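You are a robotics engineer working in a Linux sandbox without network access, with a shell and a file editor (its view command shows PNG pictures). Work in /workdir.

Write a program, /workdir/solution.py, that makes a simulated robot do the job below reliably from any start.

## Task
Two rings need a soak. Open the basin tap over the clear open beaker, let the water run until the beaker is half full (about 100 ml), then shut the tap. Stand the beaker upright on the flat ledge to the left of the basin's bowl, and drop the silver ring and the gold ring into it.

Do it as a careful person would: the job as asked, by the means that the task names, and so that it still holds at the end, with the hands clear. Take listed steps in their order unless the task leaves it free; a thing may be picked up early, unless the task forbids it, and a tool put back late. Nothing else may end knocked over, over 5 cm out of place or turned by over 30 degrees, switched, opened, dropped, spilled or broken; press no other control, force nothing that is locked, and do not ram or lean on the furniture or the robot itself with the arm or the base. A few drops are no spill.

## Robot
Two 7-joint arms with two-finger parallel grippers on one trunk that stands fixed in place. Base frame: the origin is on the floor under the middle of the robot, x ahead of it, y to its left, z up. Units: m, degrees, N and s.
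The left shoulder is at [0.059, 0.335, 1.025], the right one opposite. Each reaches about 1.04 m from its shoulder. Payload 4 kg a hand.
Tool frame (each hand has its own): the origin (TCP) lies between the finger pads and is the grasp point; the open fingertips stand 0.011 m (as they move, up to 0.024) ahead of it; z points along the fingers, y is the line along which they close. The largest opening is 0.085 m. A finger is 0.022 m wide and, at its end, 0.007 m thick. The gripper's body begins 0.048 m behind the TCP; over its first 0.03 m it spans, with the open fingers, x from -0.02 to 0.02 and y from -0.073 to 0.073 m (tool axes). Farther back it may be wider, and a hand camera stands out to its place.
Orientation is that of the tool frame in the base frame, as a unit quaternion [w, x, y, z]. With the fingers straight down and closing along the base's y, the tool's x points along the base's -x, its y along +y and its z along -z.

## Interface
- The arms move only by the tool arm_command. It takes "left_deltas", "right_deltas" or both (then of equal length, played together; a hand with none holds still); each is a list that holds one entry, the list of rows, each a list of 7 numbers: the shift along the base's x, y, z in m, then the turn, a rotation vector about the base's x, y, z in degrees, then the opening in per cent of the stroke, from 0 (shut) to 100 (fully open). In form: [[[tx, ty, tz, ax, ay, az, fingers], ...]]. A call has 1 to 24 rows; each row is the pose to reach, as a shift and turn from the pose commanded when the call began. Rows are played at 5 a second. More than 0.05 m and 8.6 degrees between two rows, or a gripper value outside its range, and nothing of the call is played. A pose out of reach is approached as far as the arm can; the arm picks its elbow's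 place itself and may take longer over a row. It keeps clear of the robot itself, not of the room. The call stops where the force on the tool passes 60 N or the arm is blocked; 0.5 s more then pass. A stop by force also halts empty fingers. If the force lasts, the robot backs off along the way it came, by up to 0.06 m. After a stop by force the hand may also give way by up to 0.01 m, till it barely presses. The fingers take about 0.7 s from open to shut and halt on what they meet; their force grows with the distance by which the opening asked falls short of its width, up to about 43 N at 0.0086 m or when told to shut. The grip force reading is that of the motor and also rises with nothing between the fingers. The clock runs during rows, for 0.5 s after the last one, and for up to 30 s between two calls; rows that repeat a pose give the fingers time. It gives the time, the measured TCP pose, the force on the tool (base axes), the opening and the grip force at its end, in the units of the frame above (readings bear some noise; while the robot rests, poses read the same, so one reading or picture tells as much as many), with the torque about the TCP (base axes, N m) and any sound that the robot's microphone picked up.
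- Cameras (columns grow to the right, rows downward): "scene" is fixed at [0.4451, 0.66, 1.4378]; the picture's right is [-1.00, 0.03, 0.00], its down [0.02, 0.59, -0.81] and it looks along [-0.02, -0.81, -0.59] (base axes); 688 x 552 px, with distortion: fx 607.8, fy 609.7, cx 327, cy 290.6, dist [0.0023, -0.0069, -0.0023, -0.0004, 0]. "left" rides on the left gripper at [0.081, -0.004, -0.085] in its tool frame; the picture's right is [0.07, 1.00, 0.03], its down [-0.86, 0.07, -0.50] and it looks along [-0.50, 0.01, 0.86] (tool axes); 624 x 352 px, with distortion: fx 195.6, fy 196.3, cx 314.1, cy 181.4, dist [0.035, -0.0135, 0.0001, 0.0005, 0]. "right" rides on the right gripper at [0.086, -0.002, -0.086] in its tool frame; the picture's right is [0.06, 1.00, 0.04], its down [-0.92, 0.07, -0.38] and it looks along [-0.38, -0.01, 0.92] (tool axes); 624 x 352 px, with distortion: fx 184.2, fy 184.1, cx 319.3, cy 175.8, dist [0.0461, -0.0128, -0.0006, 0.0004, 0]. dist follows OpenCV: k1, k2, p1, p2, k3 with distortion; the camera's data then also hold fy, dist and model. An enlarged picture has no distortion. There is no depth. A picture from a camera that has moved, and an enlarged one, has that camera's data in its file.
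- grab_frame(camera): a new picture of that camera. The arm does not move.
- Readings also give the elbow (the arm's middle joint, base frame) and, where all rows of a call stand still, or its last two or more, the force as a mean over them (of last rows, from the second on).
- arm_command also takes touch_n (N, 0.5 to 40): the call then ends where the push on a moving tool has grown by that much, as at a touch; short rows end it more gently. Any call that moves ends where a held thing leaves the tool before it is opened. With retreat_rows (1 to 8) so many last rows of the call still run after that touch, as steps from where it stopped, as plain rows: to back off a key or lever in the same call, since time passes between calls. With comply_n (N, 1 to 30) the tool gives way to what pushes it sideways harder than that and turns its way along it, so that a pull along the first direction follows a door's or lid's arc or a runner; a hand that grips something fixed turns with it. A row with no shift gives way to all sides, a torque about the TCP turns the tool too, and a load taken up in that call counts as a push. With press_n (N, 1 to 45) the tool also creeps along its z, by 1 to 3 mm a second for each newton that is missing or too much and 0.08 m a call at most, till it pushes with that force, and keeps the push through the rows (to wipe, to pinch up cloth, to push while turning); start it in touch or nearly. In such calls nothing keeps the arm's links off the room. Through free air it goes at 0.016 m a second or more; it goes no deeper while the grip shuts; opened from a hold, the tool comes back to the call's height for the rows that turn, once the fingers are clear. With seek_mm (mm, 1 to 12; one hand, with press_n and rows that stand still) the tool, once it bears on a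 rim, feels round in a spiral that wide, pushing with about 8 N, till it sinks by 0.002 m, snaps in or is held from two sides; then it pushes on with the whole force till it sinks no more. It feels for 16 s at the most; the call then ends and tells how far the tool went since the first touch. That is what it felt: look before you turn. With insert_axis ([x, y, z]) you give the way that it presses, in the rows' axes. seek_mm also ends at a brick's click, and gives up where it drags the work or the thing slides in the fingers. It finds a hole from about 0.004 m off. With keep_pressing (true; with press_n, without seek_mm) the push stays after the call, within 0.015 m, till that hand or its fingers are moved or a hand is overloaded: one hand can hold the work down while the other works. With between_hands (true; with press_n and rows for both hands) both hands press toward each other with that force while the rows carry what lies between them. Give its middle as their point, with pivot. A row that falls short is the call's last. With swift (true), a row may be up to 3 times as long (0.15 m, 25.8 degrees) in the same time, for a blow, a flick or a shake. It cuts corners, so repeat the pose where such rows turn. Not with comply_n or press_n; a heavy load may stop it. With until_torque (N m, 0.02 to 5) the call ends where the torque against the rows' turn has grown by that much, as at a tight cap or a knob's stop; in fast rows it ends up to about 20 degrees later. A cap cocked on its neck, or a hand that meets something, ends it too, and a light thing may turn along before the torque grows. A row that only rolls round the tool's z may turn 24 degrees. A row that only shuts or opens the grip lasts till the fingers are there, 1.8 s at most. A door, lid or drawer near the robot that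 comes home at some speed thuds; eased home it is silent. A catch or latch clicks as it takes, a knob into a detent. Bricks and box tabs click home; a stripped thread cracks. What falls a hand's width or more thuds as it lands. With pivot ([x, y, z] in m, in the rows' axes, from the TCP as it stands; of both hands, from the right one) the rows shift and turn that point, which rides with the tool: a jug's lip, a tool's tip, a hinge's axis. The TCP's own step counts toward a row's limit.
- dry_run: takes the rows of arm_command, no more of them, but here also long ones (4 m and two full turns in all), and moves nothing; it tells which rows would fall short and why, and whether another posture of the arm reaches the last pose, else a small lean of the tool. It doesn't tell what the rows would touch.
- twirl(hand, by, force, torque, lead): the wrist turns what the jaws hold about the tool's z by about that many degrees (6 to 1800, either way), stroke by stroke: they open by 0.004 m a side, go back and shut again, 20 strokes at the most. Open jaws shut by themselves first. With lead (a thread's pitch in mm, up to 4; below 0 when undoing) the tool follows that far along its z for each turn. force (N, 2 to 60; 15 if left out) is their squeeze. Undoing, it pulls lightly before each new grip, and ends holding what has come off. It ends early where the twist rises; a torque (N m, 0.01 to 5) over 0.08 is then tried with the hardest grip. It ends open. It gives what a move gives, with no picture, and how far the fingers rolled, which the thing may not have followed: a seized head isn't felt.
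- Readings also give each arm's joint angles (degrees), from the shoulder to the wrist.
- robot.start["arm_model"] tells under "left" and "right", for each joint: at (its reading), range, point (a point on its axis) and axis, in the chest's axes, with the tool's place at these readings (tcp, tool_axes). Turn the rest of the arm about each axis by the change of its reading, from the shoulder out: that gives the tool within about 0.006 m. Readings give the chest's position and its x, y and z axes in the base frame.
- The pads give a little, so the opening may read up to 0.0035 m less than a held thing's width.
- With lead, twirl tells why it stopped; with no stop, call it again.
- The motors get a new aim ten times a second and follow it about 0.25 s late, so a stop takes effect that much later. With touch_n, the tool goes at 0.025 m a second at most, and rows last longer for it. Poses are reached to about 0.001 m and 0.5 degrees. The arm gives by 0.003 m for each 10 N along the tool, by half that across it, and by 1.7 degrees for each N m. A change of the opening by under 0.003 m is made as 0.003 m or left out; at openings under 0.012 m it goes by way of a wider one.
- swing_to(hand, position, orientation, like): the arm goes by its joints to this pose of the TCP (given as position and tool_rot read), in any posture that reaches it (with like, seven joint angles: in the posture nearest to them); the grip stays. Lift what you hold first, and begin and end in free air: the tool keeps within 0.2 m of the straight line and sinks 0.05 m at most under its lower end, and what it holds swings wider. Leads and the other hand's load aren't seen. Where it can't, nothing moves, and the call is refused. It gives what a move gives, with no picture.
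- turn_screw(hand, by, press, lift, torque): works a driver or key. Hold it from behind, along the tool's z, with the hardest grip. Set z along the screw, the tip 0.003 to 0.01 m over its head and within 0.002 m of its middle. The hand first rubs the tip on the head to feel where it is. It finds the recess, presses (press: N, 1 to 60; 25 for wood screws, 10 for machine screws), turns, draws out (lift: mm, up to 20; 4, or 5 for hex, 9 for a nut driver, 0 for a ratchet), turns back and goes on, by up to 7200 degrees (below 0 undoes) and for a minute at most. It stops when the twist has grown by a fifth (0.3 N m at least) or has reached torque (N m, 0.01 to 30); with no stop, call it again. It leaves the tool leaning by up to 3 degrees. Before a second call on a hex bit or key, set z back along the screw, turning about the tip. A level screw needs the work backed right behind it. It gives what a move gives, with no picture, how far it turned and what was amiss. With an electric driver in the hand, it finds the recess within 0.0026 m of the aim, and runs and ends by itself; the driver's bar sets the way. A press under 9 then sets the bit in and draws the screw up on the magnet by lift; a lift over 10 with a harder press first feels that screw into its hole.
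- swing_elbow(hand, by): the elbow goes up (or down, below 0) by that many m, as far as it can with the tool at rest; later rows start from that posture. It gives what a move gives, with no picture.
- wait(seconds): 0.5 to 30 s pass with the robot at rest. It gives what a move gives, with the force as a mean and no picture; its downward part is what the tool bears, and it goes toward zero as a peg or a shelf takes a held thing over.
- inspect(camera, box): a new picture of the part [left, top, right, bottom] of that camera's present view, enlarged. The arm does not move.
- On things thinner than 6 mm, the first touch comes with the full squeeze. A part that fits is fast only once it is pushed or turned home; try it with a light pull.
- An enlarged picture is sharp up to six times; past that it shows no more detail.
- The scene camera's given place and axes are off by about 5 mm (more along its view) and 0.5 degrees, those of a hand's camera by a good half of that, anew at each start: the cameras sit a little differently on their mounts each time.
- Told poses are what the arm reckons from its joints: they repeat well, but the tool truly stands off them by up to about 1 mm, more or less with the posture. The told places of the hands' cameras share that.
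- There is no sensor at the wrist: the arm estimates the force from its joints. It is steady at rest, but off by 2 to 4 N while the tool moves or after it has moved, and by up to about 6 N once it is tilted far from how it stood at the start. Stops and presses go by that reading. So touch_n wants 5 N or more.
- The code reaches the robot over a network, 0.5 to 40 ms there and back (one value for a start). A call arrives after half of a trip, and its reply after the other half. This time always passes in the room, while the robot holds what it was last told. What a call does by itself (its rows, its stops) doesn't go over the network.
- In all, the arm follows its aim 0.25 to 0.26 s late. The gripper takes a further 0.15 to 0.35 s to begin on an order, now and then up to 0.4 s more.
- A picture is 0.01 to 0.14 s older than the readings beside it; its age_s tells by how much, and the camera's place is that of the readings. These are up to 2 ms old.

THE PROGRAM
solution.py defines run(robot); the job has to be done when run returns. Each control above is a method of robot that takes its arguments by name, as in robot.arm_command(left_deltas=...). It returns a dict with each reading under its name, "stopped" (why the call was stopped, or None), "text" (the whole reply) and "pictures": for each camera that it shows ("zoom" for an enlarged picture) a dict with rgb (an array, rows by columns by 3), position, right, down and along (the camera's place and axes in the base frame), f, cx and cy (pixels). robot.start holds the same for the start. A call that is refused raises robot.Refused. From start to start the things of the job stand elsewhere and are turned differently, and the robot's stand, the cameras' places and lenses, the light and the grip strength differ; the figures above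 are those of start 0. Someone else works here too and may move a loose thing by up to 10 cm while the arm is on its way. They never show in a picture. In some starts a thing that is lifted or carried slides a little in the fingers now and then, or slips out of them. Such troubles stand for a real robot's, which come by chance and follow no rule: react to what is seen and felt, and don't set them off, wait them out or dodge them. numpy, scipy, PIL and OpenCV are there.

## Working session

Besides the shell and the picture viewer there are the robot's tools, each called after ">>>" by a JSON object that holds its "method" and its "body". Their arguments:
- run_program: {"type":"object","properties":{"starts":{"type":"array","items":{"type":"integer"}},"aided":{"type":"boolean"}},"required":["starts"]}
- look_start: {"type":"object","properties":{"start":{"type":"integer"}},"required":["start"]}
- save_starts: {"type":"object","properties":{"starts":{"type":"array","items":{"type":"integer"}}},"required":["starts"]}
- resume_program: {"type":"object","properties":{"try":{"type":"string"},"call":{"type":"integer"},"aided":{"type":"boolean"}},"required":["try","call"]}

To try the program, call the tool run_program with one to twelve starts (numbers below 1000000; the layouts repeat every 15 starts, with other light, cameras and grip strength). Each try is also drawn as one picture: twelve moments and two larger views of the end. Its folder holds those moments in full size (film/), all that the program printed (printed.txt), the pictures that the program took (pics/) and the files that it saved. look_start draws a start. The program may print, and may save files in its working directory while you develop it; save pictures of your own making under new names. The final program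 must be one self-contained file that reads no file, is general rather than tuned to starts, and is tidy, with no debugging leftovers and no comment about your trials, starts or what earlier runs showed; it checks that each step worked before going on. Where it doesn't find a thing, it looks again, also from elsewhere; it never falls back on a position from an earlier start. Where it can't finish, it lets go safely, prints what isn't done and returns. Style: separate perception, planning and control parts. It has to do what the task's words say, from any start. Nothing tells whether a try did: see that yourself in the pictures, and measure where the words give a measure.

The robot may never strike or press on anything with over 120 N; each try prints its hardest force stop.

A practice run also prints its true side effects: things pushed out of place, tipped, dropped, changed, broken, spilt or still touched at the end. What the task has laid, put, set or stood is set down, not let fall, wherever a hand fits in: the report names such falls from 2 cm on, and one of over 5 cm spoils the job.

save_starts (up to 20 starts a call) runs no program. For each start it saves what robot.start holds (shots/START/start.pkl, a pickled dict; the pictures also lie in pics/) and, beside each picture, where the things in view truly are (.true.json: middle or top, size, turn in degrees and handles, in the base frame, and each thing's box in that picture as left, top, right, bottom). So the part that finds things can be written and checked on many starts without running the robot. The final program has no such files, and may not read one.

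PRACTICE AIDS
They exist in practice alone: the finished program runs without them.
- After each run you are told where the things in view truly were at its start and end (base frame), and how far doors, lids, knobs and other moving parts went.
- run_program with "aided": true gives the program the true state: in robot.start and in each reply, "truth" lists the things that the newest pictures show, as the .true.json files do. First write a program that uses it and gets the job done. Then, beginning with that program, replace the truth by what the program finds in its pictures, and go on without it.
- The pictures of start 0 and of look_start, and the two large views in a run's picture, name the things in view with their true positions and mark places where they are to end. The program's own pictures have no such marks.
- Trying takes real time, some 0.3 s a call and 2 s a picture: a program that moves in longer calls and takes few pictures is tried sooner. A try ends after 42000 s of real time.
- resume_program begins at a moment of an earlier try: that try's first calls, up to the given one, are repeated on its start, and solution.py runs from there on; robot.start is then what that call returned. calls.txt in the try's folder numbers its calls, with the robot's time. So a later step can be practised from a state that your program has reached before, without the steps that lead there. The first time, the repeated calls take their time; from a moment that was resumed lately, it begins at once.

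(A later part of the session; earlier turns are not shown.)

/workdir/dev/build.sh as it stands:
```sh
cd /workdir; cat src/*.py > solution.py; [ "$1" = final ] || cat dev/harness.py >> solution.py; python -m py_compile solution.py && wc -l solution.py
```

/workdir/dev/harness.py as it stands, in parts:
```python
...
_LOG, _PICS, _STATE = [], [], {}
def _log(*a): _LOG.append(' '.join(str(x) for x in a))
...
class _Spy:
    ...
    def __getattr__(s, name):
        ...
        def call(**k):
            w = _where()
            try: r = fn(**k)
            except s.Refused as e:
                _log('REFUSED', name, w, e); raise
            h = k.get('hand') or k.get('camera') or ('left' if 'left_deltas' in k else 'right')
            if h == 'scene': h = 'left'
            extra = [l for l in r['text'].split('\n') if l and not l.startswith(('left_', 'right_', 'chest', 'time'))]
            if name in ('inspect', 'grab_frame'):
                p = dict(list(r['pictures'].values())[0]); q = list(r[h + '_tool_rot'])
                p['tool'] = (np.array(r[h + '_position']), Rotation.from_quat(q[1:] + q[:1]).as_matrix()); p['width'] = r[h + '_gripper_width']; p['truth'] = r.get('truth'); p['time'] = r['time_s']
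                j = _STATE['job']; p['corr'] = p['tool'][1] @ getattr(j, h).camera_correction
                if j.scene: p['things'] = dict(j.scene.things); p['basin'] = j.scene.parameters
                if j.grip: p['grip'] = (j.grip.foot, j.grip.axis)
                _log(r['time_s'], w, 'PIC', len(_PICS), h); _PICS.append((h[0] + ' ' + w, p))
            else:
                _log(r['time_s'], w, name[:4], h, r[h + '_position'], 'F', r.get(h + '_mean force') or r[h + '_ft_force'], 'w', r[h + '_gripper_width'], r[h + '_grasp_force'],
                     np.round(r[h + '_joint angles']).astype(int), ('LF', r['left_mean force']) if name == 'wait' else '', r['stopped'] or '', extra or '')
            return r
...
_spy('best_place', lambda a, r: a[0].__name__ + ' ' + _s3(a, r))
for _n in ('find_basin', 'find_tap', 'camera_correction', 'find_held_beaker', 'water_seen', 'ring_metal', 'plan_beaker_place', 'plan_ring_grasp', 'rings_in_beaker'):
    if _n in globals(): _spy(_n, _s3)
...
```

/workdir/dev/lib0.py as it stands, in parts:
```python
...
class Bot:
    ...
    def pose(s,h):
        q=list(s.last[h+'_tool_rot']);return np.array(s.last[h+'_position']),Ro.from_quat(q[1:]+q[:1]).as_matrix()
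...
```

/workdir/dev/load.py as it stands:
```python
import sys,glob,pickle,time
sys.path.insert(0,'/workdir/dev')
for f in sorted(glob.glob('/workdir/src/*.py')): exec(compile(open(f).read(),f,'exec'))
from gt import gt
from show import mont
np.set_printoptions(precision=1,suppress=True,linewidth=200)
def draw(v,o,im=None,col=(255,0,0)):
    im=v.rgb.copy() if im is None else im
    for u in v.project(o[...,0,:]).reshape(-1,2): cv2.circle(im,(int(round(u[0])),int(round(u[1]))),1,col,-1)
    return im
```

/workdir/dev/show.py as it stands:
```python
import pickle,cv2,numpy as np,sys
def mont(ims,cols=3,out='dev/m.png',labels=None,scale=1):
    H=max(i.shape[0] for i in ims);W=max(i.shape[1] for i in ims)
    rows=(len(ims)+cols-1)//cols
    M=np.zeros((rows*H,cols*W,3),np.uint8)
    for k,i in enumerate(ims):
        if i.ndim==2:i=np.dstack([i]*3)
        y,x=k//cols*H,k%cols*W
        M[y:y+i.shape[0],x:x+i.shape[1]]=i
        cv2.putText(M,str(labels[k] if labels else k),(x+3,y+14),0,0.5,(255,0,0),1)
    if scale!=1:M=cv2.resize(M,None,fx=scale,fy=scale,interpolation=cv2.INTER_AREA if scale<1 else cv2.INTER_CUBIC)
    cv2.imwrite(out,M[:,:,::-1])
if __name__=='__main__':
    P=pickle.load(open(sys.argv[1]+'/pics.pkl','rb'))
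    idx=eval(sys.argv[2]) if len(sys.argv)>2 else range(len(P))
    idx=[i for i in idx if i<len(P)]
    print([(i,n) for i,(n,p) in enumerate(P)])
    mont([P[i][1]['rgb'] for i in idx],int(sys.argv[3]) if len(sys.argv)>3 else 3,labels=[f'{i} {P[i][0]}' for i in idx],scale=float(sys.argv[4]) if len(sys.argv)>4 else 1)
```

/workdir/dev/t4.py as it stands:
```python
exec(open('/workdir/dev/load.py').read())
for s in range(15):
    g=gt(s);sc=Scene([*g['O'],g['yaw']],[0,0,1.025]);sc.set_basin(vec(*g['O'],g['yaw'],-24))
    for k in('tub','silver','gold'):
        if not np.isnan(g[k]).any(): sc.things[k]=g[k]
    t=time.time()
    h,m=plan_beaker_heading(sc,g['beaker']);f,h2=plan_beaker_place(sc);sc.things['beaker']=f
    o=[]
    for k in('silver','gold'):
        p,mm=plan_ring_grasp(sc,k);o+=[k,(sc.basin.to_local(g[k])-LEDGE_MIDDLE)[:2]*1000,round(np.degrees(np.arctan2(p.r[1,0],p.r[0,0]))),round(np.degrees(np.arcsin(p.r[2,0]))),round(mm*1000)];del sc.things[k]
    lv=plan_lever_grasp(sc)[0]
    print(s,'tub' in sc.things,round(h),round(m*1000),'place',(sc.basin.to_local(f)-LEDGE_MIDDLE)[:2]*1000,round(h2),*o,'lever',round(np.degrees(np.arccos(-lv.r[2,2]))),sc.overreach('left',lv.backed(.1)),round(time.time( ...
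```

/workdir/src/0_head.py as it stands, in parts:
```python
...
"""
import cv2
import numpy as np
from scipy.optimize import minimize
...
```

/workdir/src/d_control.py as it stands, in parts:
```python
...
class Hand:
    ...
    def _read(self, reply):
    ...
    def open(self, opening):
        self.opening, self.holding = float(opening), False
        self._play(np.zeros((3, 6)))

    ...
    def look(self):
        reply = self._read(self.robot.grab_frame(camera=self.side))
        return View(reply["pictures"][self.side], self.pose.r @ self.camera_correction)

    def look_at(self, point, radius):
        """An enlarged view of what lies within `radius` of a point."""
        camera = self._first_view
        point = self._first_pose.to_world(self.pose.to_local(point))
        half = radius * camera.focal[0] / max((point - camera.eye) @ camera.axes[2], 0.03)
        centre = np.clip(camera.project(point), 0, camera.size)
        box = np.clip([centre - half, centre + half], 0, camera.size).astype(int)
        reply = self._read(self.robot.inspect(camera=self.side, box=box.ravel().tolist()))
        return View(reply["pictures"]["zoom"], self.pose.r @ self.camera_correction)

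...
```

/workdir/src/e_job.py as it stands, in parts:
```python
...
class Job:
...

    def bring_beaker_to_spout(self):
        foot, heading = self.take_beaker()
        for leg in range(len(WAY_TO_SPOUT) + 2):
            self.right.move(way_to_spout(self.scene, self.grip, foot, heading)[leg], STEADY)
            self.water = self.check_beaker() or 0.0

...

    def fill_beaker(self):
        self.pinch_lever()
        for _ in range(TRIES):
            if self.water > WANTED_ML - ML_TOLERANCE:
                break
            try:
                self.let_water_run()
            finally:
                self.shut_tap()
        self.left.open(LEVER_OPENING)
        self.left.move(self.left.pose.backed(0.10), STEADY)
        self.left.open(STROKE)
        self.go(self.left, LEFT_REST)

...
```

```bash
cd /workdir && python - <<'E'
s=open('src/0_head.py').read()
s=s.replace('import cv2\n','import copy\n\nimport cv2\n');open('src/0_head.py','w').write(s)
s=open('src/d_control.py').read()
s=s.replace('self._read(self.robot.grab_frame(camera=self.side))','self.robot.grab_frame(camera=self.side)').replace('self._read(self.robot.inspect(camera=self.side, box=box.ravel().tolist()))','self.robot.inspect(camera=self.side, box=box.ravel().tolist())')
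open('src/d_control.py','w').write(s)
s=open('dev/harness.py').read()
s=s.replace("; q = list(r[h + '_tool_rot'])","; H = getattr(_STATE['job'], h)").replace("(np.array(r[h + '_position']), Rotation.from_quat(q[1:] + q[:1]).as_matrix()); p['width'] = r[h + '_gripper_width']","(H.pose.p, H.pose.r); p['width'] = H.width").replace("p['time'] = r['time_s']","p['time'] = r.get('time_s')").replace("_log(r['time_s'], w, 'PIC'","_log(r.get('time_s'), w, 'PIC'")
open('dev/harness.py','w').write(s)
E
python dev/t4.py; sh dev/build.sh; wc -l src/*
```

```text
0 True 51 20 place [  0. -60.] 51 silver [-51.8  64.8] -4 0 20 gold [-5.4 27.7] 71 0 17 lever 40 0.0 1.3
1 False 61 20 place [ 15. -40.] 61 silver [-31.7  52.1] -9 0 19 gold [53.6 71.8] -69 0 12 lever 40 0.0 1.2
2 True 22 18 place [ 15. -60.] 62 silver [-54.1  12.1] 7 0 20 gold [55.3 83.5] -23 15 10 lever 40 0.0 1.3
3 True 50 20 place [-30. -60.] 60 silver [-25.6  77.8] 5 0 20 gold [48.4 10.5] 125 -15 6 lever 40 0.0 1.3
4 True 29 18 place [-15. -20.] 59 silver [-15.1 104. ] -11 0 19 gold [75.7 35.1] -11 0 19 lever 40 0.0 1.3
5 True 50 20 place [ -0. -40.] 50 silver [-70.5  67.1] -5 0 20 gold [55.  79.1] -20 15 10 lever 45 0.0 1.3
6 True 51 20 place [  0. -20.] 51 silver [-70.6  53.2] -4 0 20 gold [ 6.2 86. ] 56 0 18 lever 40 0.0 1.3
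7 True 62 20 place [ 30. -60.] 42 silver [-72.4 -24.1] 27 0 19 gold [-21.6  33.9] -18 0 19 lever 40 0.0 1.3
8 False 55 20 place [15.  0.] 55 silver [-53.3  81.3] 0 0 20 gold [ -8.2 107.3] -30 0 19 lever 40 0.0 1.2
9 True 61 20 place [  0. -40.] 61 silver [-40.   93.3] 6 0 20 gold [ 8.6 50.7] 66 0 18 lever 40 0.0 1.2
10 False 51 20 place [ -0. -20.] 51 silver [-15.6  84.3] -34 0 19 gold [ 46.3 103.1] -49 15 11 lever 40 0.0 1.1
11 False 49 20 place [-15. -20.] 49 silver [ -1.1 110.9] -36 0 19 gold [47.4 82.1] -36 15 11 lever 40 0.0 1.1
12 True 59 20 place [-15. -40.] 59 silver [-67.5  66.9] 4 0 20 gold [72.9 41. ] -26 0 19 lever 40 0.0 1.3
13 True 49 20 place [30. -0.] 49 silver [-40.4 -12.8] -6 15 12 gold [ 3.8 98.7] -36 0 19 lever 45 0.0 1.3
14 False 61 20 place [  0. -60.] 61 silver [-28.   60.2] 6 0 20 gold [27.1 58.7] -9 0 19 lever 40 0.0 1.2
1118 solution.py
   64 src/0_head.py
  101 src/a_geometry.py
  282 src/b_perception.py
  203 src/c_planning.py
  123 src/d_control.py
  291 src/e_job.py
 1064 total
```

>>> {"method": "run_program", "body": {"starts": [0], "aided": true}}

```text
start 0: the program ran to its end; ended at 193 s after 124 calls; force stops 0; side effects: refill beaker was dropped, not set down; picture: runs/008_start0/film.png
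truly, at the start (base frame, m): refill beaker middle [0.551, 0.053, 0.867], turned 6.0 degrees; basin left ledge top [0.569, 0.147, 0.827], turned -94.0 degrees; silver ring middle [0.521, 0.214, 0.831], turned -87.0 degrees; gold ring middle [0.565, 0.174, 0.831], turned -87.0 degrees; basin tap middle [0.685, -0.249, 0.932], turned to -0.0 degrees (shut 0.0, open 28.0); black tub lid middle [0.706, 0.027, 0.943], turned -94.0 degrees; basin tap heat control middle [0.715, -0.265, 0.913], turned to -24.0 degrees (shut -45.0, open 45.0); tooth mug middle [0.73, -0.159, 0.88], turned -111.0 degrees; hanging caddy middle [0.77, 0.389, 1.21], turned -94.0 degrees; ribbed black tub middle [0.706, 0.027, 0.881], turned -94.0 degrees; soap dispenser pump middle [0.649, -0.463, 0.989], slid to -0.0 (shut 0.0, open 0.013)
truly, at the end (base frame, m): refill beaker middle [0.577, 0.107, 0.867], turned 2.0 degrees; basin left ledge top [0.569, 0.147, 0.827], turned -94.0 degrees; silver ring middle [0.583, 0.115, 0.835], turned -71.0 degrees; gold ring middle [0.576, 0.1, 0.84], turned -83.0 degrees; basin tap middle [0.685, -0.249, 0.932], turned to -0.0 degrees (shut 0.0, open 28.0); tooth mug middle [0.73, -0.159, 0.88], turned -111.0 degrees; basin tap heat control middle [0.715, -0.265, 0.913], turned to -24.2 degrees (shut -45.0, open 45.0); black tub lid middle [0.706, 0.027, 0.943], turned -94.0 degrees; ribbed black tub middle [0.706, 0.027, 0.881], turned -94.0 degrees; soap dispenser pump middle [0.649, -0.463, 0.989], slid to -0.0 (shut 0.0, open 0.013); soap dispenser middle [0.648, -0.475, 0.898], turned 175.0 degrees
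truly, parts that move: basin tap turns from 0 (shut) to 28 (open) degrees: -0 at the start, -0 to 4.1 on the way, -0 at the end; basin tap heat control turns from -45 (shut) to 45 (open) degrees: -24 at the start, -24.5 to -24 on the way, -24.2 at the end; soap dispenser pump slides from 0 (shut) to 13 (open) mm: -0 at the start, -0 to -0 on the way, -0 at the end
water 101.5 pics 42
```

```bash
cd /workdir && sed -e 's/bring_beaker_to_spout/bring/; s/fill_beaker/fill/; s/ arm_//' runs/008_start0/log.txt | grep -v PIC | cut -c1-230 | sed -n 1,75p
```

```text
   > find_basin [ 0.7159 -0.2551  0.8149 -3.5309] 0.8832 cpu 1.92
11.9 survey swin left [0.5194, 0.1376, 1.0553] F [0.2, -0.1, 1.6] w 0.0852 0.1 [ 30  11   1  98  14  49 -32]   
23.9 survey swin right [0.4776, -0.2209, 1.0749] F [-1.6, -1.5, 0.4] w 0.0852 0.1 [-24   3  -4 130 100 -54 -56]   
25.1 survey/go left [0.51, 0.1387, 1.0038] F [0.8, 1.2, -0.6] w 0.0852 0.0 [ 28  15   0 101  11  46 -31]   ["left joints allow a turn about the tool's z of: [250.0, -210.0]"]
26.2 survey left [0.51, 0.1385, 1.0046] F [0.77, 1.11, -0.71] w 0.0852 0.1 [ 28  15   0 101  11  46 -31]   ["left joints allow a turn about the tool's z of: [250.0, -210.0]"]
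   > camera_correction [-0.0041 -0.0017  0.0038] 0.5776 cpu 0.13
27.5 survey right [0.4778, -0.2206, 1.075] F [-2.58, -0.31, 1.13] w 0.0852 0.1 [-24   3  -4 130 100 -54 -56]   ["right joints allow a turn about the tool's z of: [110.0, -230.0]"]
   > camera_correction [ 0.0002 -0.0002  0.0017] 0.722 cpu 0.12
30.2 survey/locate_tap/go right [0.5593, -0.3559, 0.9045] F [-2.4, -0.5, 1.9] w 0.0852 0.1 [-38  46   1 119  90 -70 -15]   ["right joints allow a turn about the tool's z of: [160.0, -190.0]"]
31.8 survey/locate_tap/go right [0.556, -0.244, 0.9549] F [-1.4, -1.6, -0.2] w 0.0852 0.1 [-19  27  -5 135  60 -50 -16]   ["right joints allow a turn about the tool's z of: [330.0, -200.0]"]
   > find_tap [  0.7148  -0.2641   0.8261  -3.5772 -24.242 ] 0.4596 cpu 0.98
34.5 survey/go right [0.4815, -0.1297, 0.9464] F [-2.3, -2.0, -0.1] w 0.0852 0.0 [-16  32  -9 135  77 -57 -12]   ["right joints allow a turn about the tool's z of: [330.0, -190.0]"]
   > best_place tub_score [0.7044 0.0292 0.8261] 0.959 cpu 0.20
36.7 survey/go left [0.481, 0.1715, 1.1463] F [-1.3, -1.2, -0.2] w 0.0852 0.0 [ 27   2   0  92  11  64 -26]   ["left joints allow a turn about the tool's z of: [200.0, -150.0]"]
37.4 bring/take_beaker/locate_beaker/go right [0.4836, -0.1294, 0.9464] F [-1.2, -1.5, 0.9] w 0.0852 0.0 [-16  32  -9 135  77 -56 -13]   ["right joints allow a turn about the tool's z of: [330.0, -190.0]"]
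   > best_place beaker_score [0.552  0.0567 0.8261] 1.0499 cpu 0.47
39.7 bring/take_beaker/close_in right [0.5076, -0.0007, 0.9481] F [-1.8, -3.8, -0.2] w 0.0852 0.1 [ 14  36  -9 137  30 -61   0]   ["right joints allow a turn about the tool's z of: [320.0, -250.0]"]
   > best_place beaker_score [0.5505 0.0556 0.8261] 0.9435 cpu 0.08
41.6 bring/take_beaker/close_in right [0.5223, 0.0209, 0.8938] F [-1.8, -1.8, 1.5] w 0.0852 0.1 [ 17  47  -8 133  26 -67   6]   ["right joints allow a turn about the tool's z of: [320.0, -310.0]"]
   > best_place beaker_score [0.5525 0.0547 0.8261] 0.8205 cpu 0.06
42.4 bring/take_beaker/close_in right [0.5251, 0.0198, 0.894] F [-1.2, -1.1, 0.3] w 0.0852 0.2 [ 17  47  -8 133  27 -67   6]   ["right joints allow a turn about the tool's z of: [320.0, -310.0]"]
44.9 bring/take_beaker right [0.5507, 0.0534, 0.8776] F [-2.4, -2.0, 1.3] w 0.0852 0.1 [ 21  50  -8 125  24 -63   4]   ["right joints allow a turn about the tool's z of: [320.0, -290.0]"]
47.0 bring/take_beaker right [0.5509, 0.0535, 0.8776] F [-1.01, -2.49, 0.5] w 0.0624 26.0 [ 21  50  -8 125  24 -63   4]   ["right joints allow a turn about the tool's z of: [320.0, -290.0]"]
47.9 bring right [0.5509, 0.0539, 0.8958] F [-2.4, -1.6, -1.0] w 0.0624 25.4 [ 20  47  -9 126  24 -60   3]   ["right joints allow a turn about the tool's z of: [320.0, -310.0]"]
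   > find_held_beaker [0.55   0.0532 0.8467] [0.0039 0.0049 1.    ] 0.5508 cpu 0.26
   > water_seen None cpu 0.00
49.7 bring right [0.5336, 0.0159, 0.8933] F [-1.3, -1.4, -1.5] w 0.0624 25.5 [ 16  48  -8 131  29 -66   5]   ["right joints allow a turn about the tool's z of: [320.0, -300.0]"]
   > find_held_beaker [0.533  0.0156 0.8444] [-0.0045 -0.0029  1.    ] 0.5677 cpu 0.26
   > water_seen None cpu 0.00
54.0 bring right [0.5217, -0.1513, 0.8927] F [-1.2, -1.3, -0.5] w 0.0624 25.5 [-11  47   1 133  69 -71  -1]   ["right joints allow a turn about the tool's z of: [340.0, -190.0]"]
   > find_held_beaker [ 0.5209 -0.1522  0.8437] [0.0017 0.0053 1.    ] 0.5849 cpu 0.25
   > water_seen None cpu 0.00
57.2 bring right [0.5254, -0.2511, 0.8252] F [-2.1, -0.9, 0.4] w 0.0624 25.6 [-22  59   8 126  80 -77   3]   ["right joints allow a turn about the tool's z of: [180.0, -170.0]"]
   > find_held_beaker [ 0.5247 -0.2516  0.7764] [0.0028 0.0022 1.    ] 0.5215 cpu 0.26
   > water_seen None cpu 0.00
59.6 bring right [0.6041, -0.2566, 0.8249] F [-3.0, -0.6, -0.3] w 0.0624 25.4 [-18  59   4 121  66 -74  -2]   ["right joints allow a turn about the tool's z of: [350.0, -200.0]"]
   > find_held_beaker [ 0.6033 -0.257   0.7758] [-0.0032 -0.0034  1.    ] 0.492 cpu 0.24
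   > water_seen None cpu 0.00
63.6 fill/pinch_lever left [0.5914, -0.1992, 1.0167] F [-0.9, 0.2, -0.4] w 0.0852 0.1 [ 49  39  -4  69  29  37 -41]   ["left joints allow a turn about the tool's z of: [230.0, -190.0]"]
   > find_tap [  0.7149  -0.2645   0.8265  -3.7001 -23.7519] 0.4051 cpu 1.28
66.7 fill/pinch_lever left [0.5915, -0.199, 1.0176] F [-0.06, -0.47, 0.04] w 0.0484 0.1 [ 49  39  -4  69  29  37 -41]   ["left joints allow a turn about the tool's z of: [230.0, -190.0]"]
68.6 fill/pinch_lever left [0.629, -0.2197, 0.9682] F [0.8, -1.0, 1.0] w 0.0484 0.0 [ 48  47  -4  63  29  35 -40]   ["left joints allow a turn about the tool's z of: [230.0, -180.0]"]
70.7 fill/pinch_lever left [0.6481, -0.23, 0.9415] F [-0.1, -0.6, 0.1] w 0.0484 0.0 [ 47  52  -4  58  29  35 -39]   ["left joints allow a turn about the tool's z of: [230.0, -180.0]"]
73.2 fill/pinch_lever left [0.6481, -0.2299, 0.9413] F [-0.96, -0.57, 0.11] w 0.0241 43.5 [ 47  52  -4  58  29  35 -39]   ["left joints allow a turn about the tool's z of: [230.0, -180.0]"]
74.3 fill/let_water_run/set_lever left [0.6493, -0.2307, 0.9473] F [-0.6, -1.5, -1.7] w 0.0241 42.7 [ 45  53  -7  51  26  44 -34]   ["left joints allow a turn about the tool's z of: [220.0, -170.0]"]
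75.3 fill/let_water_run wait right [0.604, -0.257, 0.8249] F [-1.77, -2.55, -0.4] w 0.0624 25.8 [-18  59   4 121  66 -74  -2] ('LF', [-0.24, -1.8, -2.26])  
   > find_held_beaker [ 0.6036 -0.2571  0.7756] [-0.0075 -0.0076  0.9999] 0.4731 cpu 0.22
   > water_seen 9.345000000000008 cpu 0.00
76.7 fill/let_water_run wait right [0.604, -0.257, 0.8249] F [-1.77, -2.55, -0.5] w 0.0624 26.0 [-18  59   4 121  66 -74  -2] ('LF', [-0.32, -1.66, -2.35])  
   > find_held_beaker [ 0.6037 -0.257   0.7754] [-0.0149 -0.0149  0.9998] 0.4582 cpu 0.25
   > water_seen 24.030000000000022 cpu 0.00
78.0 fill/let_water_run wait right [0.604, -0.257, 0.8249] F [-1.77, -2.57, -0.59] w 0.0624 26.1 [-18  59   4 121  66 -74  -2] ('LF', [-0.37, -1.61, -2.36])  
   > find_held_beaker [ 0.6037 -0.2571  0.7756] [-0.0078 -0.0079  0.9999] 0.4713 cpu 0.24
   > water_seen 36.04500000000003 cpu 0.00
79.3 fill/let_water_run wait right [0.604, -0.257, 0.8249] F [-1.75, -2.55, -0.7] w 0.0624 25.7 [-18  59   4 121  66 -74  -2] ('LF', [-0.38, -1.6, -2.32])  
   > find_held_beaker [ 0.6038 -0.2571  0.7755] [-0.0082 -0.0083  0.9999] 0.4765 cpu 0.24
   > water_seen 50.06250000000004 cpu 0.00
80.6 fill/let_water_run wait right [0.604, -0.257, 0.8249] F [-1.75, -2.57, -0.82] w 0.0624 26.4 [-18  59   4 121  66 -74  -2] ('LF', [-0.37, -1.57, -2.28])  
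   > find_held_beaker [ 0.6036 -0.2572  0.7756] [-0.0068 -0.0069  1.    ] 0.4836 cpu 0.20
   > water_seen 60.74250000000006 cpu 0.00
81.9 fill/let_water_run wait right [0.604, -0.257, 0.8248] F [-1.75, -2.56, -0.93] w 0.0624 26.3 [-18  59   4 121  66 -74  -2] ('LF', [-0.37, -1.58, -2.2])  
   > find_held_beaker [ 0.6036 -0.2572  0.7756] [-0.007  -0.0071  0.9999] 0.4873 cpu 0.21
   > water_seen 71.42250000000007 cpu 0.00
83.2 fill/let_water_run wait right [0.604, -0.257, 0.8248] F [-1.77, -2.58, -1.01] w 0.0624 26.3 [-18  59   4 121  66 -74  -2] ('LF', [-0.38, -1.56, -2.14])  
   > find_held_beaker [ 0.6037 -0.2572  0.7755] [-0.0075 -0.0077  0.9999] 0.4861 cpu 0.23
   > water_seen 83.43750000000007 cpu 0.00
84.5 fill/let_water_run wait right [0.604, -0.257, 0.8248] F [-1.78, -2.59, -1.1] w 0.0624 26.7 [-18  59   4 121  66 -74  -2] ('LF', [-0.34, -1.57, -2.09])  
   > find_held_beaker [ 0.6038 -0.2571  0.7755] [-0.0079 -0.008   0.9999] 0.4843 cpu 0.24
   > water_seen 94.11750000000008 cpu 0.00
86.3 fill/shut_tap/set_lever left [0.6476, -0.23, 0.9402] F [1.6, -1.8, 2.0] w 0.0241 42.4 [ 49  50   0  63  31  30 -43]   ["left joints allow a turn about the tool's z of: [240.0, -190.0]"]
87.8 fill/shut_tap wait right [0.604, -0.257, 0.8248] F [-1.81, -2.63, -1.2] w 0.0624 26.1 [-18  59   4 121  66 -74  -2] ('LF', [1.94, -1.77, 2.74])  
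   > find_held_beaker [ 0.6031 -0.2574  0.7753] [-0.0027 -0.0029  1.    ] 0.4951 cpu 0.22
   > water_seen 101.4600000000001 cpu 0.00
92.6 fill/shut_tap wait right [0.604, -0.257, 0.8248] F [-1.81, -2.66, -1.21] w 0.0624 26.1 [-18  59   4 121  66 -74  -2] ('LF', [2.02, -1.78, 3.0])  
   > find_held_beaker [ 0.6031 -0.2574  0.7754] [-0.0029 -0.003   1.    ] 0.501 cpu 0.25
```

```bash
cd /workdir && sed -i "s/('left_', 'right_', 'chest', 'time')/('left_', 'right_', 'chest', 'time', 'left joints', 'right joints')/" dev/harness.py && cat > dev/lg.sh <<'E'
sed -e 's/bring_beaker_to_spout/bring/; s/fill_beaker/fill/; s/ arm_//; s/\["[a-z]* joints allow.*//; s/ cpu .*//' /workdir/runs/$1/log.txt | cut -c1-330
E
sh dev/lg.sh 008_start0 | sed -n '/stand_beaker/,$p' | sed 's/\[[ 0-9-]*\]  *$//' 
```

```text
None stand_beaker/note_rings PIC 25 left
   > best_place ring_score [0.5669 0.1731 0.8265] 1.6897
   > ring_metal gold
   > best_place ring_score [0.5234 0.2136 0.8265] 1.4496
   > ring_metal silver
   > plan_ring_grasp (array([0.5234, 0.2136, 0.8488]), array([ 1.  , -0.06,  0.  ])) 0.02
   > plan_ring_grasp (array([0.5669, 0.1731, 0.8488]), array([ 1.  , -0.06,  0.  ])) 0.0187
   > plan_ring_grasp (array([0.5234, 0.2136, 0.8488]), array([ 1.  , -0.06,  0.  ])) 0.02
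   > plan_ring_grasp (array([0.5669, 0.1731, 0.8488]), array([0.06, 1.  , 0.  ])) 0.0164
   > plan_ring_grasp (array([0.5234, 0.2136, 0.8488]), array([ 0.66, -0.75,  0.  ])) 0.0182
   > plan_ring_grasp (array([0.5669, 0.1731, 0.8488]), array([0.9 , 0.44, 0.  ])) 0.0141
   > plan_ring_grasp (array([0.5234, 0.2136, 0.8488]), array([0.06, 1.  , 0.  ])) 0.0164
   > plan_ring_grasp (array([0.5701, 0.1779, 0.8509]), array([ 0.54,  0.8 , -0.26])) 0.0049
   > plan_ring_grasp (array([0.5222, 0.2193, 0.8509]), array([ 0.19, -0.95,  0.26])) 0.0095
   > plan_ring_grasp (array([0.5725, 0.1743, 0.8509]), array([ 0.95,  0.19, -0.26])) -0.0034
   > plan_ring_grasp (array([0.5237, 0.2194, 0.8509]), array([-0.06, -0.96,  0.26])) -0.0055
   > plan_ring_grasp (array([0.5725, 0.1743, 0.8509]), array([ 0.95,  0.19, -0.26])) -0.0046
   > plan_ring_grasp (array([0.5234, 0.2136, 0.8488]), array([ 0.2 , -0.98,  0.  ])) -0.0144
   > plan_ring_grasp (array([0.5723, 0.1713, 0.8509]), array([ 0.91, -0.31, -0.26])) -0.0022
   > plan_ring_grasp (array([0.5234, 0.2136, 0.8488]), array([ 1.  , -0.06,  0.  ])) -0.018
   > plan_ring_grasp (array([0.5707, 0.1688, 0.8509]), array([-0.64,  0.73,  0.26])) 0.0009
   > plan_ring_grasp (array([0.5234, 0.2136, 0.8488]), array([0.32, 0.95, 0.  ])) -0.0178
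   > plan_ring_grasp (array([0.568 , 0.1675, 0.8509]), array([-0.19,  0.95,  0.26])) 0.0079
   > plan_ring_grasp (array([0.5234, 0.2136, 0.8488]), array([ 1.  , -0.06,  0.  ])) 0.02
   > plan_ring_grasp (array([0.5669, 0.1731, 0.8488]), array([0.98, 0.2 , 0.  ])) 0.0177
   > plan_ring_grasp (array([0.5234, 0.2136, 0.8488]), array([ 1.  , -0.06,  0.  ])) 0.02
   > plan_ring_grasp (array([0.5669, 0.1731, 0.8488]), array([0.06, 1.  , 0.  ])) 0.0164
   > plan_ring_grasp (array([0.5234, 0.2136, 0.8488]), array([ 0.83, -0.55,  0.  ])) 0.0188
   > plan_ring_grasp (array([0.5669, 0.1731, 0.8488]), array([0.75, 0.66, 0.  ])) 0.0086
   > plan_ring_grasp (array([0.5234, 0.2136, 0.8488]), array([0.06, 1.  , 0.  ])) 0.0164
   > plan_ring_grasp (array([0.5701, 0.1779, 0.8509]), array([ 0.54,  0.8 , -0.26])) 0.0049
   > plan_ring_grasp (array([0.5208, 0.2188, 0.8509]), array([ 0.43, -0.87,  0.26])) 0.0101
   > plan_ring_grasp (array([0.5669, 0.1731, 0.8488]), array([0.75, 0.66, 0.  ])) -0.0092
   > plan_ring_grasp (array([0.5208, 0.2188, 0.8509]), array([ 0.43, -0.87,  0.26])) -0.0004
   > plan_ring_grasp (array([0.5669, 0.1731, 0.8488]), array([0.98, 0.2 , 0.  ])) -0.0099
   > plan_ring_grasp (array([0.5234, 0.2136, 0.8488]), array([ 0.66, -0.75,  0.  ])) -0.0097
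   > plan_ring_grasp (array([0.5669, 0.1731, 0.8488]), array([ 0.83, -0.55,  0.  ])) -0.009
   > plan_ring_grasp (array([0.5234, 0.2136, 0.8488]), array([ 0.95, -0.32,  0.  ])) -0.0145
   > plan_ring_grasp (array([0.5669, 0.1731, 0.8488]), array([ 0.66, -0.75,  0.  ])) -0.0079
   > plan_ring_grasp (array([0.5234, 0.2136, 0.8488]), array([0.75, 0.66, 0.  ])) -0.0134
   > plan_ring_grasp (array([0.5694, 0.1679, 0.8509]), array([-0.43,  0.87,  0.26])) 0.0077
   > plan_ring_grasp (array([0.5234, 0.2136, 0.8488]), array([ 1.  , -0.06,  0.  ])) 0.02
   > plan_ring_grasp (array([0.5669, 0.1731, 0.8488]), array([0.06, 1.  , 0.  ])) 0.0164
   > plan_ring_grasp (array([0.5234, 0.2136, 0.8488]), array([ 1.  , -0.06,  0.  ])) 0.02
   > plan_ring_grasp (array([0.5669, 0.1731, 0.8488]), array([0.06, 1.  , 0.  ])) 0.0164
   > plan_ring_grasp (array([0.5234, 0.2136, 0.8488]), array([ 0.95, -0.32,  0.  ])) 0.0194
   > plan_ring_grasp (array([0.5672, 0.1789, 0.8509]), array([-0.06, -0.96,  0.26])) 0.0081
   > plan_ring_grasp (array([0.5234, 0.2136, 0.8488]), array([0.06, 1.  , 0.  ])) 0.0164
   > plan_ring_grasp (array([0.5687, 0.1786, 0.8509]), array([ 0.31,  0.91, -0.26])) 0.0001
   > plan_ring_grasp (array([0.5185, 0.2168, 0.8509]), array([ 0.8 , -0.54,  0.26])) 0.0113
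   > plan_ring_grasp (array([0.5669, 0.1731, 0.8488]), array([0.55, 0.83, 0.  ])) -0.0128
   > plan_ring_grasp (array([0.5195, 0.2179, 0.8509]), array([ 0.64, -0.73,  0.26])) 0.0067
   > plan_ring_grasp (array([0.5669, 0.1731, 0.8488]), array([0.9 , 0.44, 0.  ])) -0.0174
   > plan_ring_grasp (array([0.5185, 0.2168, 0.8509]), array([ 0.8 , -0.54,  0.26])) -0.0036
   > plan_ring_grasp (array([0.5669, 0.1731, 0.8488]), array([ 0.66, -0.75,  0.  ])) -0.0175
   > plan_ring_grasp (array([0.5234, 0.2136, 0.8488]), array([ 1.  , -0.06,  0.  ])) -0.0076
   > plan_ring_grasp (array([0.5669, 0.1731, 0.8488]), array([ 0.44, -0.9 ,  0.  ])) -0.0102
   > plan_ring_grasp (array([0.5182, 0.211 , 0.8509]), array([0.87, 0.43, 0.26])) -0.007
   > plan_ring_grasp (array([0.568 , 0.1675, 0.8509]), array([-0.19,  0.95,  0.26])) 0.0046
   > plan_ring_grasp (array([0.5234, 0.2136, 0.8488]), array([ 1.  , -0.06,  0.  ])) 0.02
   > plan_ring_grasp (array([0.5669, 0.1731, 0.8488]), array([0.06, 1.  , 0.  ])) 0.0164
   > plan_ring_grasp (array([0.5234, 0.2136, 0.8488]), array([ 1.  , -0.06,  0.  ])) 0.02
   > plan_ring_grasp (array([0.5669, 0.1731, 0.8488]), array([0.06, 1.  , 0.  ])) 0.0164
   > plan_ring_grasp (array([0.5234, 0.2136, 0.8488]), array([ 1.  , -0.06,  0.  ])) 0.02
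   > plan_ring_grasp (array([0.5657, 0.1788, 0.8509]), array([ 0.19, -0.95,  0.26])) 0.0095
   > plan_ring_grasp (array([0.5234, 0.2136, 0.8488]), array([ 0.95, -0.32,  0.  ])) 0.0187
   > plan_ring_grasp (array([0.5672, 0.1789, 0.8509]), array([-0.06, -0.96,  0.26])) -0.0029
   > plan_ring_grasp (array([0.5234, 0.2136, 0.8488]), array([-0.2 ,  0.98,  0.  ])) 0.0141
   > plan_ring_grasp (array([0.5669, 0.1731, 0.8488]), array([ 0.2 , -0.98,  0.  ])) -0.0143
   > plan_ring_grasp (array([0.5185, 0.2168, 0.8509]), array([ 0.8 , -0.54,  0.26])) 0.0113
   > plan_ring_grasp (array([0.5669, 0.1731, 0.8488]), array([ 1.  , -0.06,  0.  ])) -0.018
   > plan_ring_grasp (array([0.5185, 0.2168, 0.8509]), array([ 0.8 , -0.54,  0.26])) 0.0075
   > plan_ring_grasp (array([0.5669, 0.1731, 0.8488]), array([ 1.  , -0.06,  0.  ])) -0.018
   > plan_ring_grasp (array([0.5176, 0.214 , 0.8509]), array([ 0.96, -0.06,  0.26])) 0.0042
   > plan_ring_grasp (array([0.5669, 0.1731, 0.8488]), array([0.32, 0.95, 0.  ])) -0.0106
   > plan_ring_grasp (array([0.5177, 0.2125, 0.8509]), array([0.95, 0.19, 0.26])) 0.0063
   > plan_ring_grasp (array([0.5665, 0.1674, 0.8509]), array([0.06, 0.96, 0.26])) 0.004
   > plan_ring_grasp (array([0.5234, 0.2136, 0.8488]), array([ 1.  , -0.06,  0.  ])) 0.02
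   > plan_ring_grasp (array([0.5669, 0.1731, 0.8488]), array([0.06, 1.  , 0.  ])) 0.0164
   > plan_ring_grasp (array([0.5234, 0.2136, 0.8488]), array([ 1.  , -0.06,  0.  ])) 0.02
   > plan_ring_grasp (array([0.5669, 0.1731, 0.8488]), array([0.06, 1.  , 0.  ])) 0.0164
   > plan_ring_grasp (array([0.5234, 0.2136, 0.8488]), array([ 1.  , -0.06,  0.  ])) 0.02
   > plan_ring_grasp (array([0.5643, 0.1783, 0.8509]), array([ 0.43, -0.87,  0.26])) 0.0101
   > plan_ring_grasp (array([0.5234, 0.2136, 0.8488]), array([ 1.  , -0.06,  0.  ])) 0.02
   > plan_ring_grasp (array([0.5643, 0.1783, 0.8509]), array([ 0.43, -0.87,  0.26])) 0.0002
   > plan_ring_grasp (array([0.5234, 0.2136, 0.8488]), array([-0.2 ,  0.98,  0.  ])) 0.0158
   > plan_ring_grasp (array([0.5669, 0.1731, 0.8488]), array([ 0.44, -0.9 ,  0.  ])) -0.0101
   > plan_ring_grasp (array([0.5176, 0.214 , 0.8509]), array([ 0.96, -0.06,  0.26])) 0.0125
   > plan_ring_grasp (array([0.5669, 0.1731, 0.8488]), array([ 0.95, -0.32,  0.  ])) -0.0143
   > plan_ring_grasp (array([0.5176, 0.214 , 0.8509]), array([ 0.96, -0.06,  0.26])) 0.0125
   > plan_ring_grasp (array([0.5669, 0.1731, 0.8488]), array([0.9 , 0.44, 0.  ])) -0.0141
   > plan_ring_grasp (array([0.5176, 0.214 , 0.8509]), array([ 0.96, -0.06,  0.26])) 0.0125
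   > plan_ring_grasp (array([0.5637, 0.1683, 0.8509]), array([0.54, 0.8 , 0.26])) -0.0063
   > plan_ring_grasp (array([0.5176, 0.214 , 0.8509]), array([ 0.96, -0.06,  0.26])) 0.0125
   > plan_ring_grasp (array([0.565 , 0.1676, 0.8509]), array([0.31, 0.91, 0.26])) 0.0071
   > plan_ring_grasp (array([0.5234, 0.2136, 0.8488]), array([ 1.  , -0.06,  0.  ])) 0.02
   > plan_ring_grasp (array([0.5669, 0.1731, 0.8488]), array([ 0.95, -0.32,  0.  ])) 0.0194
   > plan_ring_grasp (array([0.5234, 0.2136, 0.8488]), array([ 1.  , -0.06,  0.  ])) 0.02
   > plan_ring_grasp (array([0.5669, 0.1731, 0.8488]), array([0.06, 1.  , 0.  ])) 0.0164
   > plan_ring_grasp (array([0.5234, 0.2136, 0.8488]), array([ 1.  , -0.06,  0.  ])) 0.02
   > plan_ring_grasp (array([0.5621, 0.1763, 0.8509]), array([ 0.8 , -0.54,  0.26])) 0.0113
   > plan_ring_grasp (array([0.5234, 0.2136, 0.8488]), array([ 1.  , -0.06,  0.  ])) 0.02
   > plan_ring_grasp (array([0.5643, 0.1783, 0.8509]), array([ 0.43, -0.87,  0.26])) 0.0073
   > plan_ring_grasp (array([0.5234, 0.2136, 0.8488]), array([ 1.  , -0.06,  0.  ])) 0.0169
   > plan_ring_grasp (array([0.5621, 0.1763, 0.8509]), array([ 0.8 , -0.54,  0.26])) -0.0046
   > plan_ring_grasp (array([0.5234, 0.2136, 0.8488]), array([-0.44,  0.9 ,  0.  ])) 0.0152
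   > plan_ring_grasp (array([0.5669, 0.1731, 0.8488]), array([ 1.  , -0.06,  0.  ])) -0.0079
   > plan_ring_grasp (array([0.5234, 0.2136, 0.8488]), array([-0.66,  0.75,  0.  ])) 0.0142
   > plan_ring_grasp (array([0.5669, 0.1731, 0.8488]), array([0.98, 0.2 , 0.  ])) -0.008
   > plan_ring_grasp (array([0.5176, 0.214 , 0.8509]), array([ 0.96, -0.06,  0.26])) 0.0125
   > plan_ring_grasp (array([0.5625, 0.1693, 0.8509]), array([0.73, 0.64, 0.26])) 0.0022
   > plan_ring_grasp (array([0.5176, 0.214 , 0.8509]), array([ 0.96, -0.06,  0.26])) 0.0125
   > plan_ring_grasp (array([0.565 , 0.1676, 0.8509]), array([0.31, 0.91, 0.26])) 0.0071
   > plan_ring_grasp (array([0.5234, 0.2136, 0.8488]), array([ 1.  , -0.06,  0.  ])) 0.02
   > plan_ring_grasp (array([0.5669, 0.1731, 0.8488]), array([ 1.  , -0.06,  0.  ])) 0.02
   > plan_ring_grasp (array([0.5234, 0.2136, 0.8488]), array([ 1.  , -0.06,  0.  ])) 0.02
   > plan_ring_grasp (array([0.5669, 0.1731, 0.8488]), array([ 0.95, -0.32,  0.  ])) 0.0191
   > plan_ring_grasp (array([0.5234, 0.2136, 0.8488]), array([ 1.  , -0.06,  0.  ])) 0.02
   > plan_ring_grasp (array([0.5669, 0.1731, 0.8488]), array([-0.2 ,  0.98,  0.  ])) 0.0152
   > plan_ring_grasp (array([0.5234, 0.2136, 0.8488]), array([ 1.  , -0.06,  0.  ])) 0.02
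   > plan_ring_grasp (array([0.5621, 0.1763, 0.8509]), array([ 0.8 , -0.54,  0.26])) 0.0113
   > plan_ring_grasp (array([0.5234, 0.2136, 0.8488]), array([0.98, 0.2 , 0.  ])) 0.0185
   > plan_ring_grasp (array([0.5621, 0.1763, 0.8509]), array([ 0.8 , -0.54,  0.26])) 0.0088
   > plan_ring_grasp (array([0.5234, 0.2136, 0.8488]), array([0.98, 0.2 , 0.  ])) 0.0182
   > plan_ring_grasp (array([0.5611, 0.1735, 0.8509]), array([ 0.96, -0.06,  0.26])) 0.0022
   > plan_ring_grasp (array([0.5234, 0.2136, 0.8488]), array([ 0.44, -0.9 ,  0.  ])) 0.0158
   > plan_ring_grasp (array([0.5612, 0.172 , 0.8509]), array([0.95, 0.19, 0.26])) 0.0057
   > plan_ring_grasp (array([0.5234, 0.2136, 0.8488]), array([ 0.66, -0.75,  0.  ])) 0.0164
   > plan_ring_grasp (array([0.5617, 0.1706, 0.8509]), array([0.87, 0.43, 0.26])) 0.0071
   > plan_ring_grasp (array([0.5234, 0.2136, 0.8488]), array([ 0.83, -0.55,  0.  ])) 0.015
   > plan_ring_grasp (array([0.5612, 0.172 , 0.8509]), array([0.95, 0.19, 0.26])) 0.0102
   > plan_beaker_place [0.5652 0.0868 0.8265] 51.2999
107.8 stand_beaker right [0.5262, -0.252, 0.8257] F [-1.0, -2.7, -2.0] w 0.0624 27.1 
110.8 stand_beaker right [0.5229, -0.1507, 0.8942] F [-2.2, -3.1, -1.9] w 0.0624 26.7 
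115.3 stand_beaker right [0.5356, 0.0495, 0.8941] F [-1.0, -3.5, -0.2] w 0.0624 26.5 
116.8 stand_beaker right [0.5664, 0.0881, 0.8938] F [-2.9, -2.8, -0.9] w 0.0624 26.8 
None stand_beaker/check_beaker PIC 26 right
   > find_held_beaker [0.5658 0.0876 0.8451] [-0.0009 -0.0024  1.    ] 0.5612
   > water_seen 99.45750000000008
118.5 stand_beaker right [0.5655, 0.0878, 0.8811] F [-3.0, -0.6, 0.4] w 0.0624 26.7 
120.7 stand_beaker right [0.566, 0.0876, 0.8776] F [-2.9, -2.6, 2.4] w 0.0624 26.3 [ 23  51 -10 120  21 -59   4]  stopped in row 8 (right hand): the force on the tool changed by as much as was asked; the commanded pose now lies on the row's line, as far along as the tool got 
122.2 stand_beaker right [0.566, 0.0876, 0.8777] F [-2.89, -2.71, 1.88] w 0.0852 0.0 
123.7 stand_beaker right [0.5394, 0.0543, 0.893] F [-1.3, 0.2, 0.6] w 0.0852 0.1 
125.7 stand_beaker right [0.5218, 0.0322, 0.9481] F [-0.8, -1.5, -0.2] w 0.0852 0.2 
127.7 stand_beaker/locate_beaker/go right [0.4825, -0.1299, 0.9468] F [-1.0, -0.5, 0.4] w 0.0852 0.1 
None stand_beaker/locate_beaker PIC 27 right
   > best_place beaker_score [0.5663 0.0908 0.8265] 0.9487
129.9 drop_ring/take_ring/locate_ring/go left [0.5093, 0.1288, 1.0153] F [-0.9, -1.9, -1.7] w 0.0852 0.0 
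None drop_ring/take_ring/locate_ring/note_rings PIC 28 left
   > best_place ring_score [0.5662 0.1745 0.8265] 1.605
   > ring_metal gold
   > best_place ring_score [0.523  0.2146 0.8265] 1.4644
   > ring_metal silver
   > plan_ring_grasp (array([0.523 , 0.2146, 0.8488]), array([ 1.  , -0.06,  0.  ])) 0.02
132.4 drop_ring/take_ring left [0.5092, 0.13, 1.016] F [0.41, -0.41, -0.31] w 0.042 0.0 
133.7 drop_ring/take_ring/close_in left [0.5232, 0.214, 0.9891] F [-0.4, -0.6, -0.9] w 0.042 0.1 
None drop_ring/take_ring/close_in/still_there PIC 29 left
   > best_place ring_score [0.5217 0.2135 0.8265] 1.5
136.5 drop_ring/take_ring/close_in left [0.5217, 0.2136, 0.8791] F [-0.9, -0.3, 0.1] w 0.042 0.0 
None drop_ring/take_ring/close_in/still_there PIC 30 left
   > best_place ring_score [0.5242 0.2144 0.8265] 1.4282
137.3 drop_ring/take_ring/close_in left [0.5244, 0.2146, 0.8784] F [3.0, 1.1, -1.0] w 0.042 0.0 
138.3 drop_ring/take_ring left [0.524, 0.2146, 0.8604] F [0.0, -0.1, -0.6] w 0.042 0.0 
141.8 drop_ring/take_ring left [0.524, 0.214, 0.8493] F [0.5, -2.0, 0.2] w 0.042 0.5 [ 14  35   1  96  -1  48 -10]  stopped in row 15 (left hand): the force on the tool changed by as much as was asked; the commanded pose now lies on the row's line, as far along as the tool got 
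142.5 drop_ring/take_ring left [0.5238, 0.2142, 0.8521] F [-0.6, -1.6, -0.6] w 0.042 0.1 
144.7 drop_ring/take_ring left [0.5243, 0.214, 0.8529] F [-0.86, -0.85, 1.12] w 0.0227 25.4 
147.2 drop_ring left [0.5246, 0.2138, 0.9455] F [-0.9, -0.2, -0.6] w 0.0227 25.5 
None drop_ring/still_there PIC 31 right
   > best_place beaker_score [0.5665 0.0903 0.8265] 0.9498
150.5 drop_ring left [0.5656, 0.0901, 0.945] F [0.6, 1.0, 0.5] w 0.0227 25.0 
None drop_ring/still_there PIC 32 left
   > best_place beaker_score [0.5674 0.0859 0.8265] 0.7667
152.3 drop_ring left [0.5671, 0.0906, 0.9166] F [-0.3, -2.2, 0.9] w 0.0227 25.7 
153.8 drop_ring left [0.5673, 0.0906, 0.9167] F [0.31, -1.79, -0.33] w 0.0283 0.1 
156.2 drop_ring left [0.5671, 0.0903, 1.0052] F [1.1, -0.3, -1.4] w 0.0283 0.0 
157.9 drop_ring left [0.5664, 0.0902, 1.006] F [0.37, -1.24, -0.86] w 0.0848 0.1 
None drop_ring PIC 33 left
None drop_ring PIC 34 right
159.3 drop_ring/take_ring/locate_ring/go left [0.5098, 0.13, 1.0166] F [-0.9, -0.8, -1.1] w 0.0848 0.0 
None drop_ring/take_ring/locate_ring/note_rings PIC 35 left
   > best_place ring_score [0.5655 0.1747 0.8265] 1.6104
   > ring_metal gold
   > best_place ring_score [0.6026 0.07   0.8265] 0.6981
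   > plan_ring_grasp (array([0.5655, 0.1747, 0.8488]), array([0.32, 0.95, 0.  ])) 0.017
161.8 drop_ring/take_ring left [0.51, 0.1297, 1.0164] F [-1.05, -1.02, -2.05] w 0.0416 0.1 
165.7 drop_ring/take_ring/close_in left [0.5652, 0.1746, 0.9882] F [0.4, -0.5, -2.1] w 0.0416 0.0 
None drop_ring/take_ring/close_in/still_there PIC 36 left
   > best_place ring_score [0.5654 0.1742 0.8265] 1.5614
168.5 drop_ring/take_ring/close_in left [0.5653, 0.1746, 0.8793] F [-0.6, -0.7, 0.3] w 0.0416 0.2 
None drop_ring/take_ring/close_in/still_there PIC 37 left
   > best_place ring_score [0.5661 0.1768 0.8265] 1.3524
169.3 drop_ring/take_ring/close_in left [0.5664, 0.1766, 0.8792] F [-0.6, -0.6, 1.0] w 0.0416 0.0 
170.2 drop_ring/take_ring left [0.566, 0.1768, 0.8607] F [0.0, -0.2, 0.4] w 0.0416 0.0 
173.9 drop_ring/take_ring left [0.5664, 0.1768, 0.8494] F [-0.4, 1.6, 0.3] w 0.0416 0.7 [ 26  41  15  86 -12  55 -78]  stopped in row 15 (left hand): the force on the tool changed by as much as was asked; the commanded pose now lies on the row's line, as far along as the tool got 
174.6 drop_ring/take_ring left [0.5661, 0.1765, 0.8516] F [0.5, -0.5, 0.1] w 0.0416 0.0 
176.3 drop_ring/take_ring left [0.5661, 0.1764, 0.8517] F [0.11, -0.81, -0.47] w 0.022 24.8 
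178.9 drop_ring left [0.5667, 0.1766, 0.9464] F [1.1, -0.1, -0.6] w 0.022 24.3 
None drop_ring/still_there PIC 38 right
   > best_place beaker_score [0.5771 0.1083 0.8265] 0.9662
180.9 drop_ring left [0.5762, 0.1081, 0.9455] F [-0.6, -0.2, -1.4] w 0.022 24.3 
None drop_ring/still_there PIC 39 left
   > best_place beaker_score [0.5786 0.1088 0.8265] 0.6532
182.8 drop_ring left [0.5781, 0.1085, 0.9169] F [0.0, 0.5, -0.1] w 0.022 24.5 
184.5 drop_ring left [0.5775, 0.1086, 0.9169] F [-0.25, -0.06, -0.05] w 0.0293 0.1 
186.8 drop_ring left [0.5776, 0.109, 1.0055] F [-0.1, -0.5, -0.9] w 0.0296 0.0 
188.8 drop_ring left [0.5775, 0.1079, 1.0055] F [1.11, -0.08, 0.93] w 0.0852 0.1 
None drop_ring PIC 40 left
None drop_ring PIC 41 right
192.6 go left [0.4823, 0.1722, 1.1472] F [-1.7, -2.4, 0.4] w 0.0852 0.1 
```

```bash
cd /workdir && sed -i "s/'plan_ring_grasp', //" dev/harness.py && sed -i '/print(\[(i,n)/d' dev/show.py && sed -i "s/labels=\[f'{i} {P\[i\]\[0\]}'/labels=[f'{i} {P[i][0][:2]}{P[i][0].split(\"\/\")[-1]}'/" dev/show.py && python dev/show.py runs/008_start0 "[30,31,32,33,34,35,39,40,41]" 3 0.8
```

```text
(no output)
```

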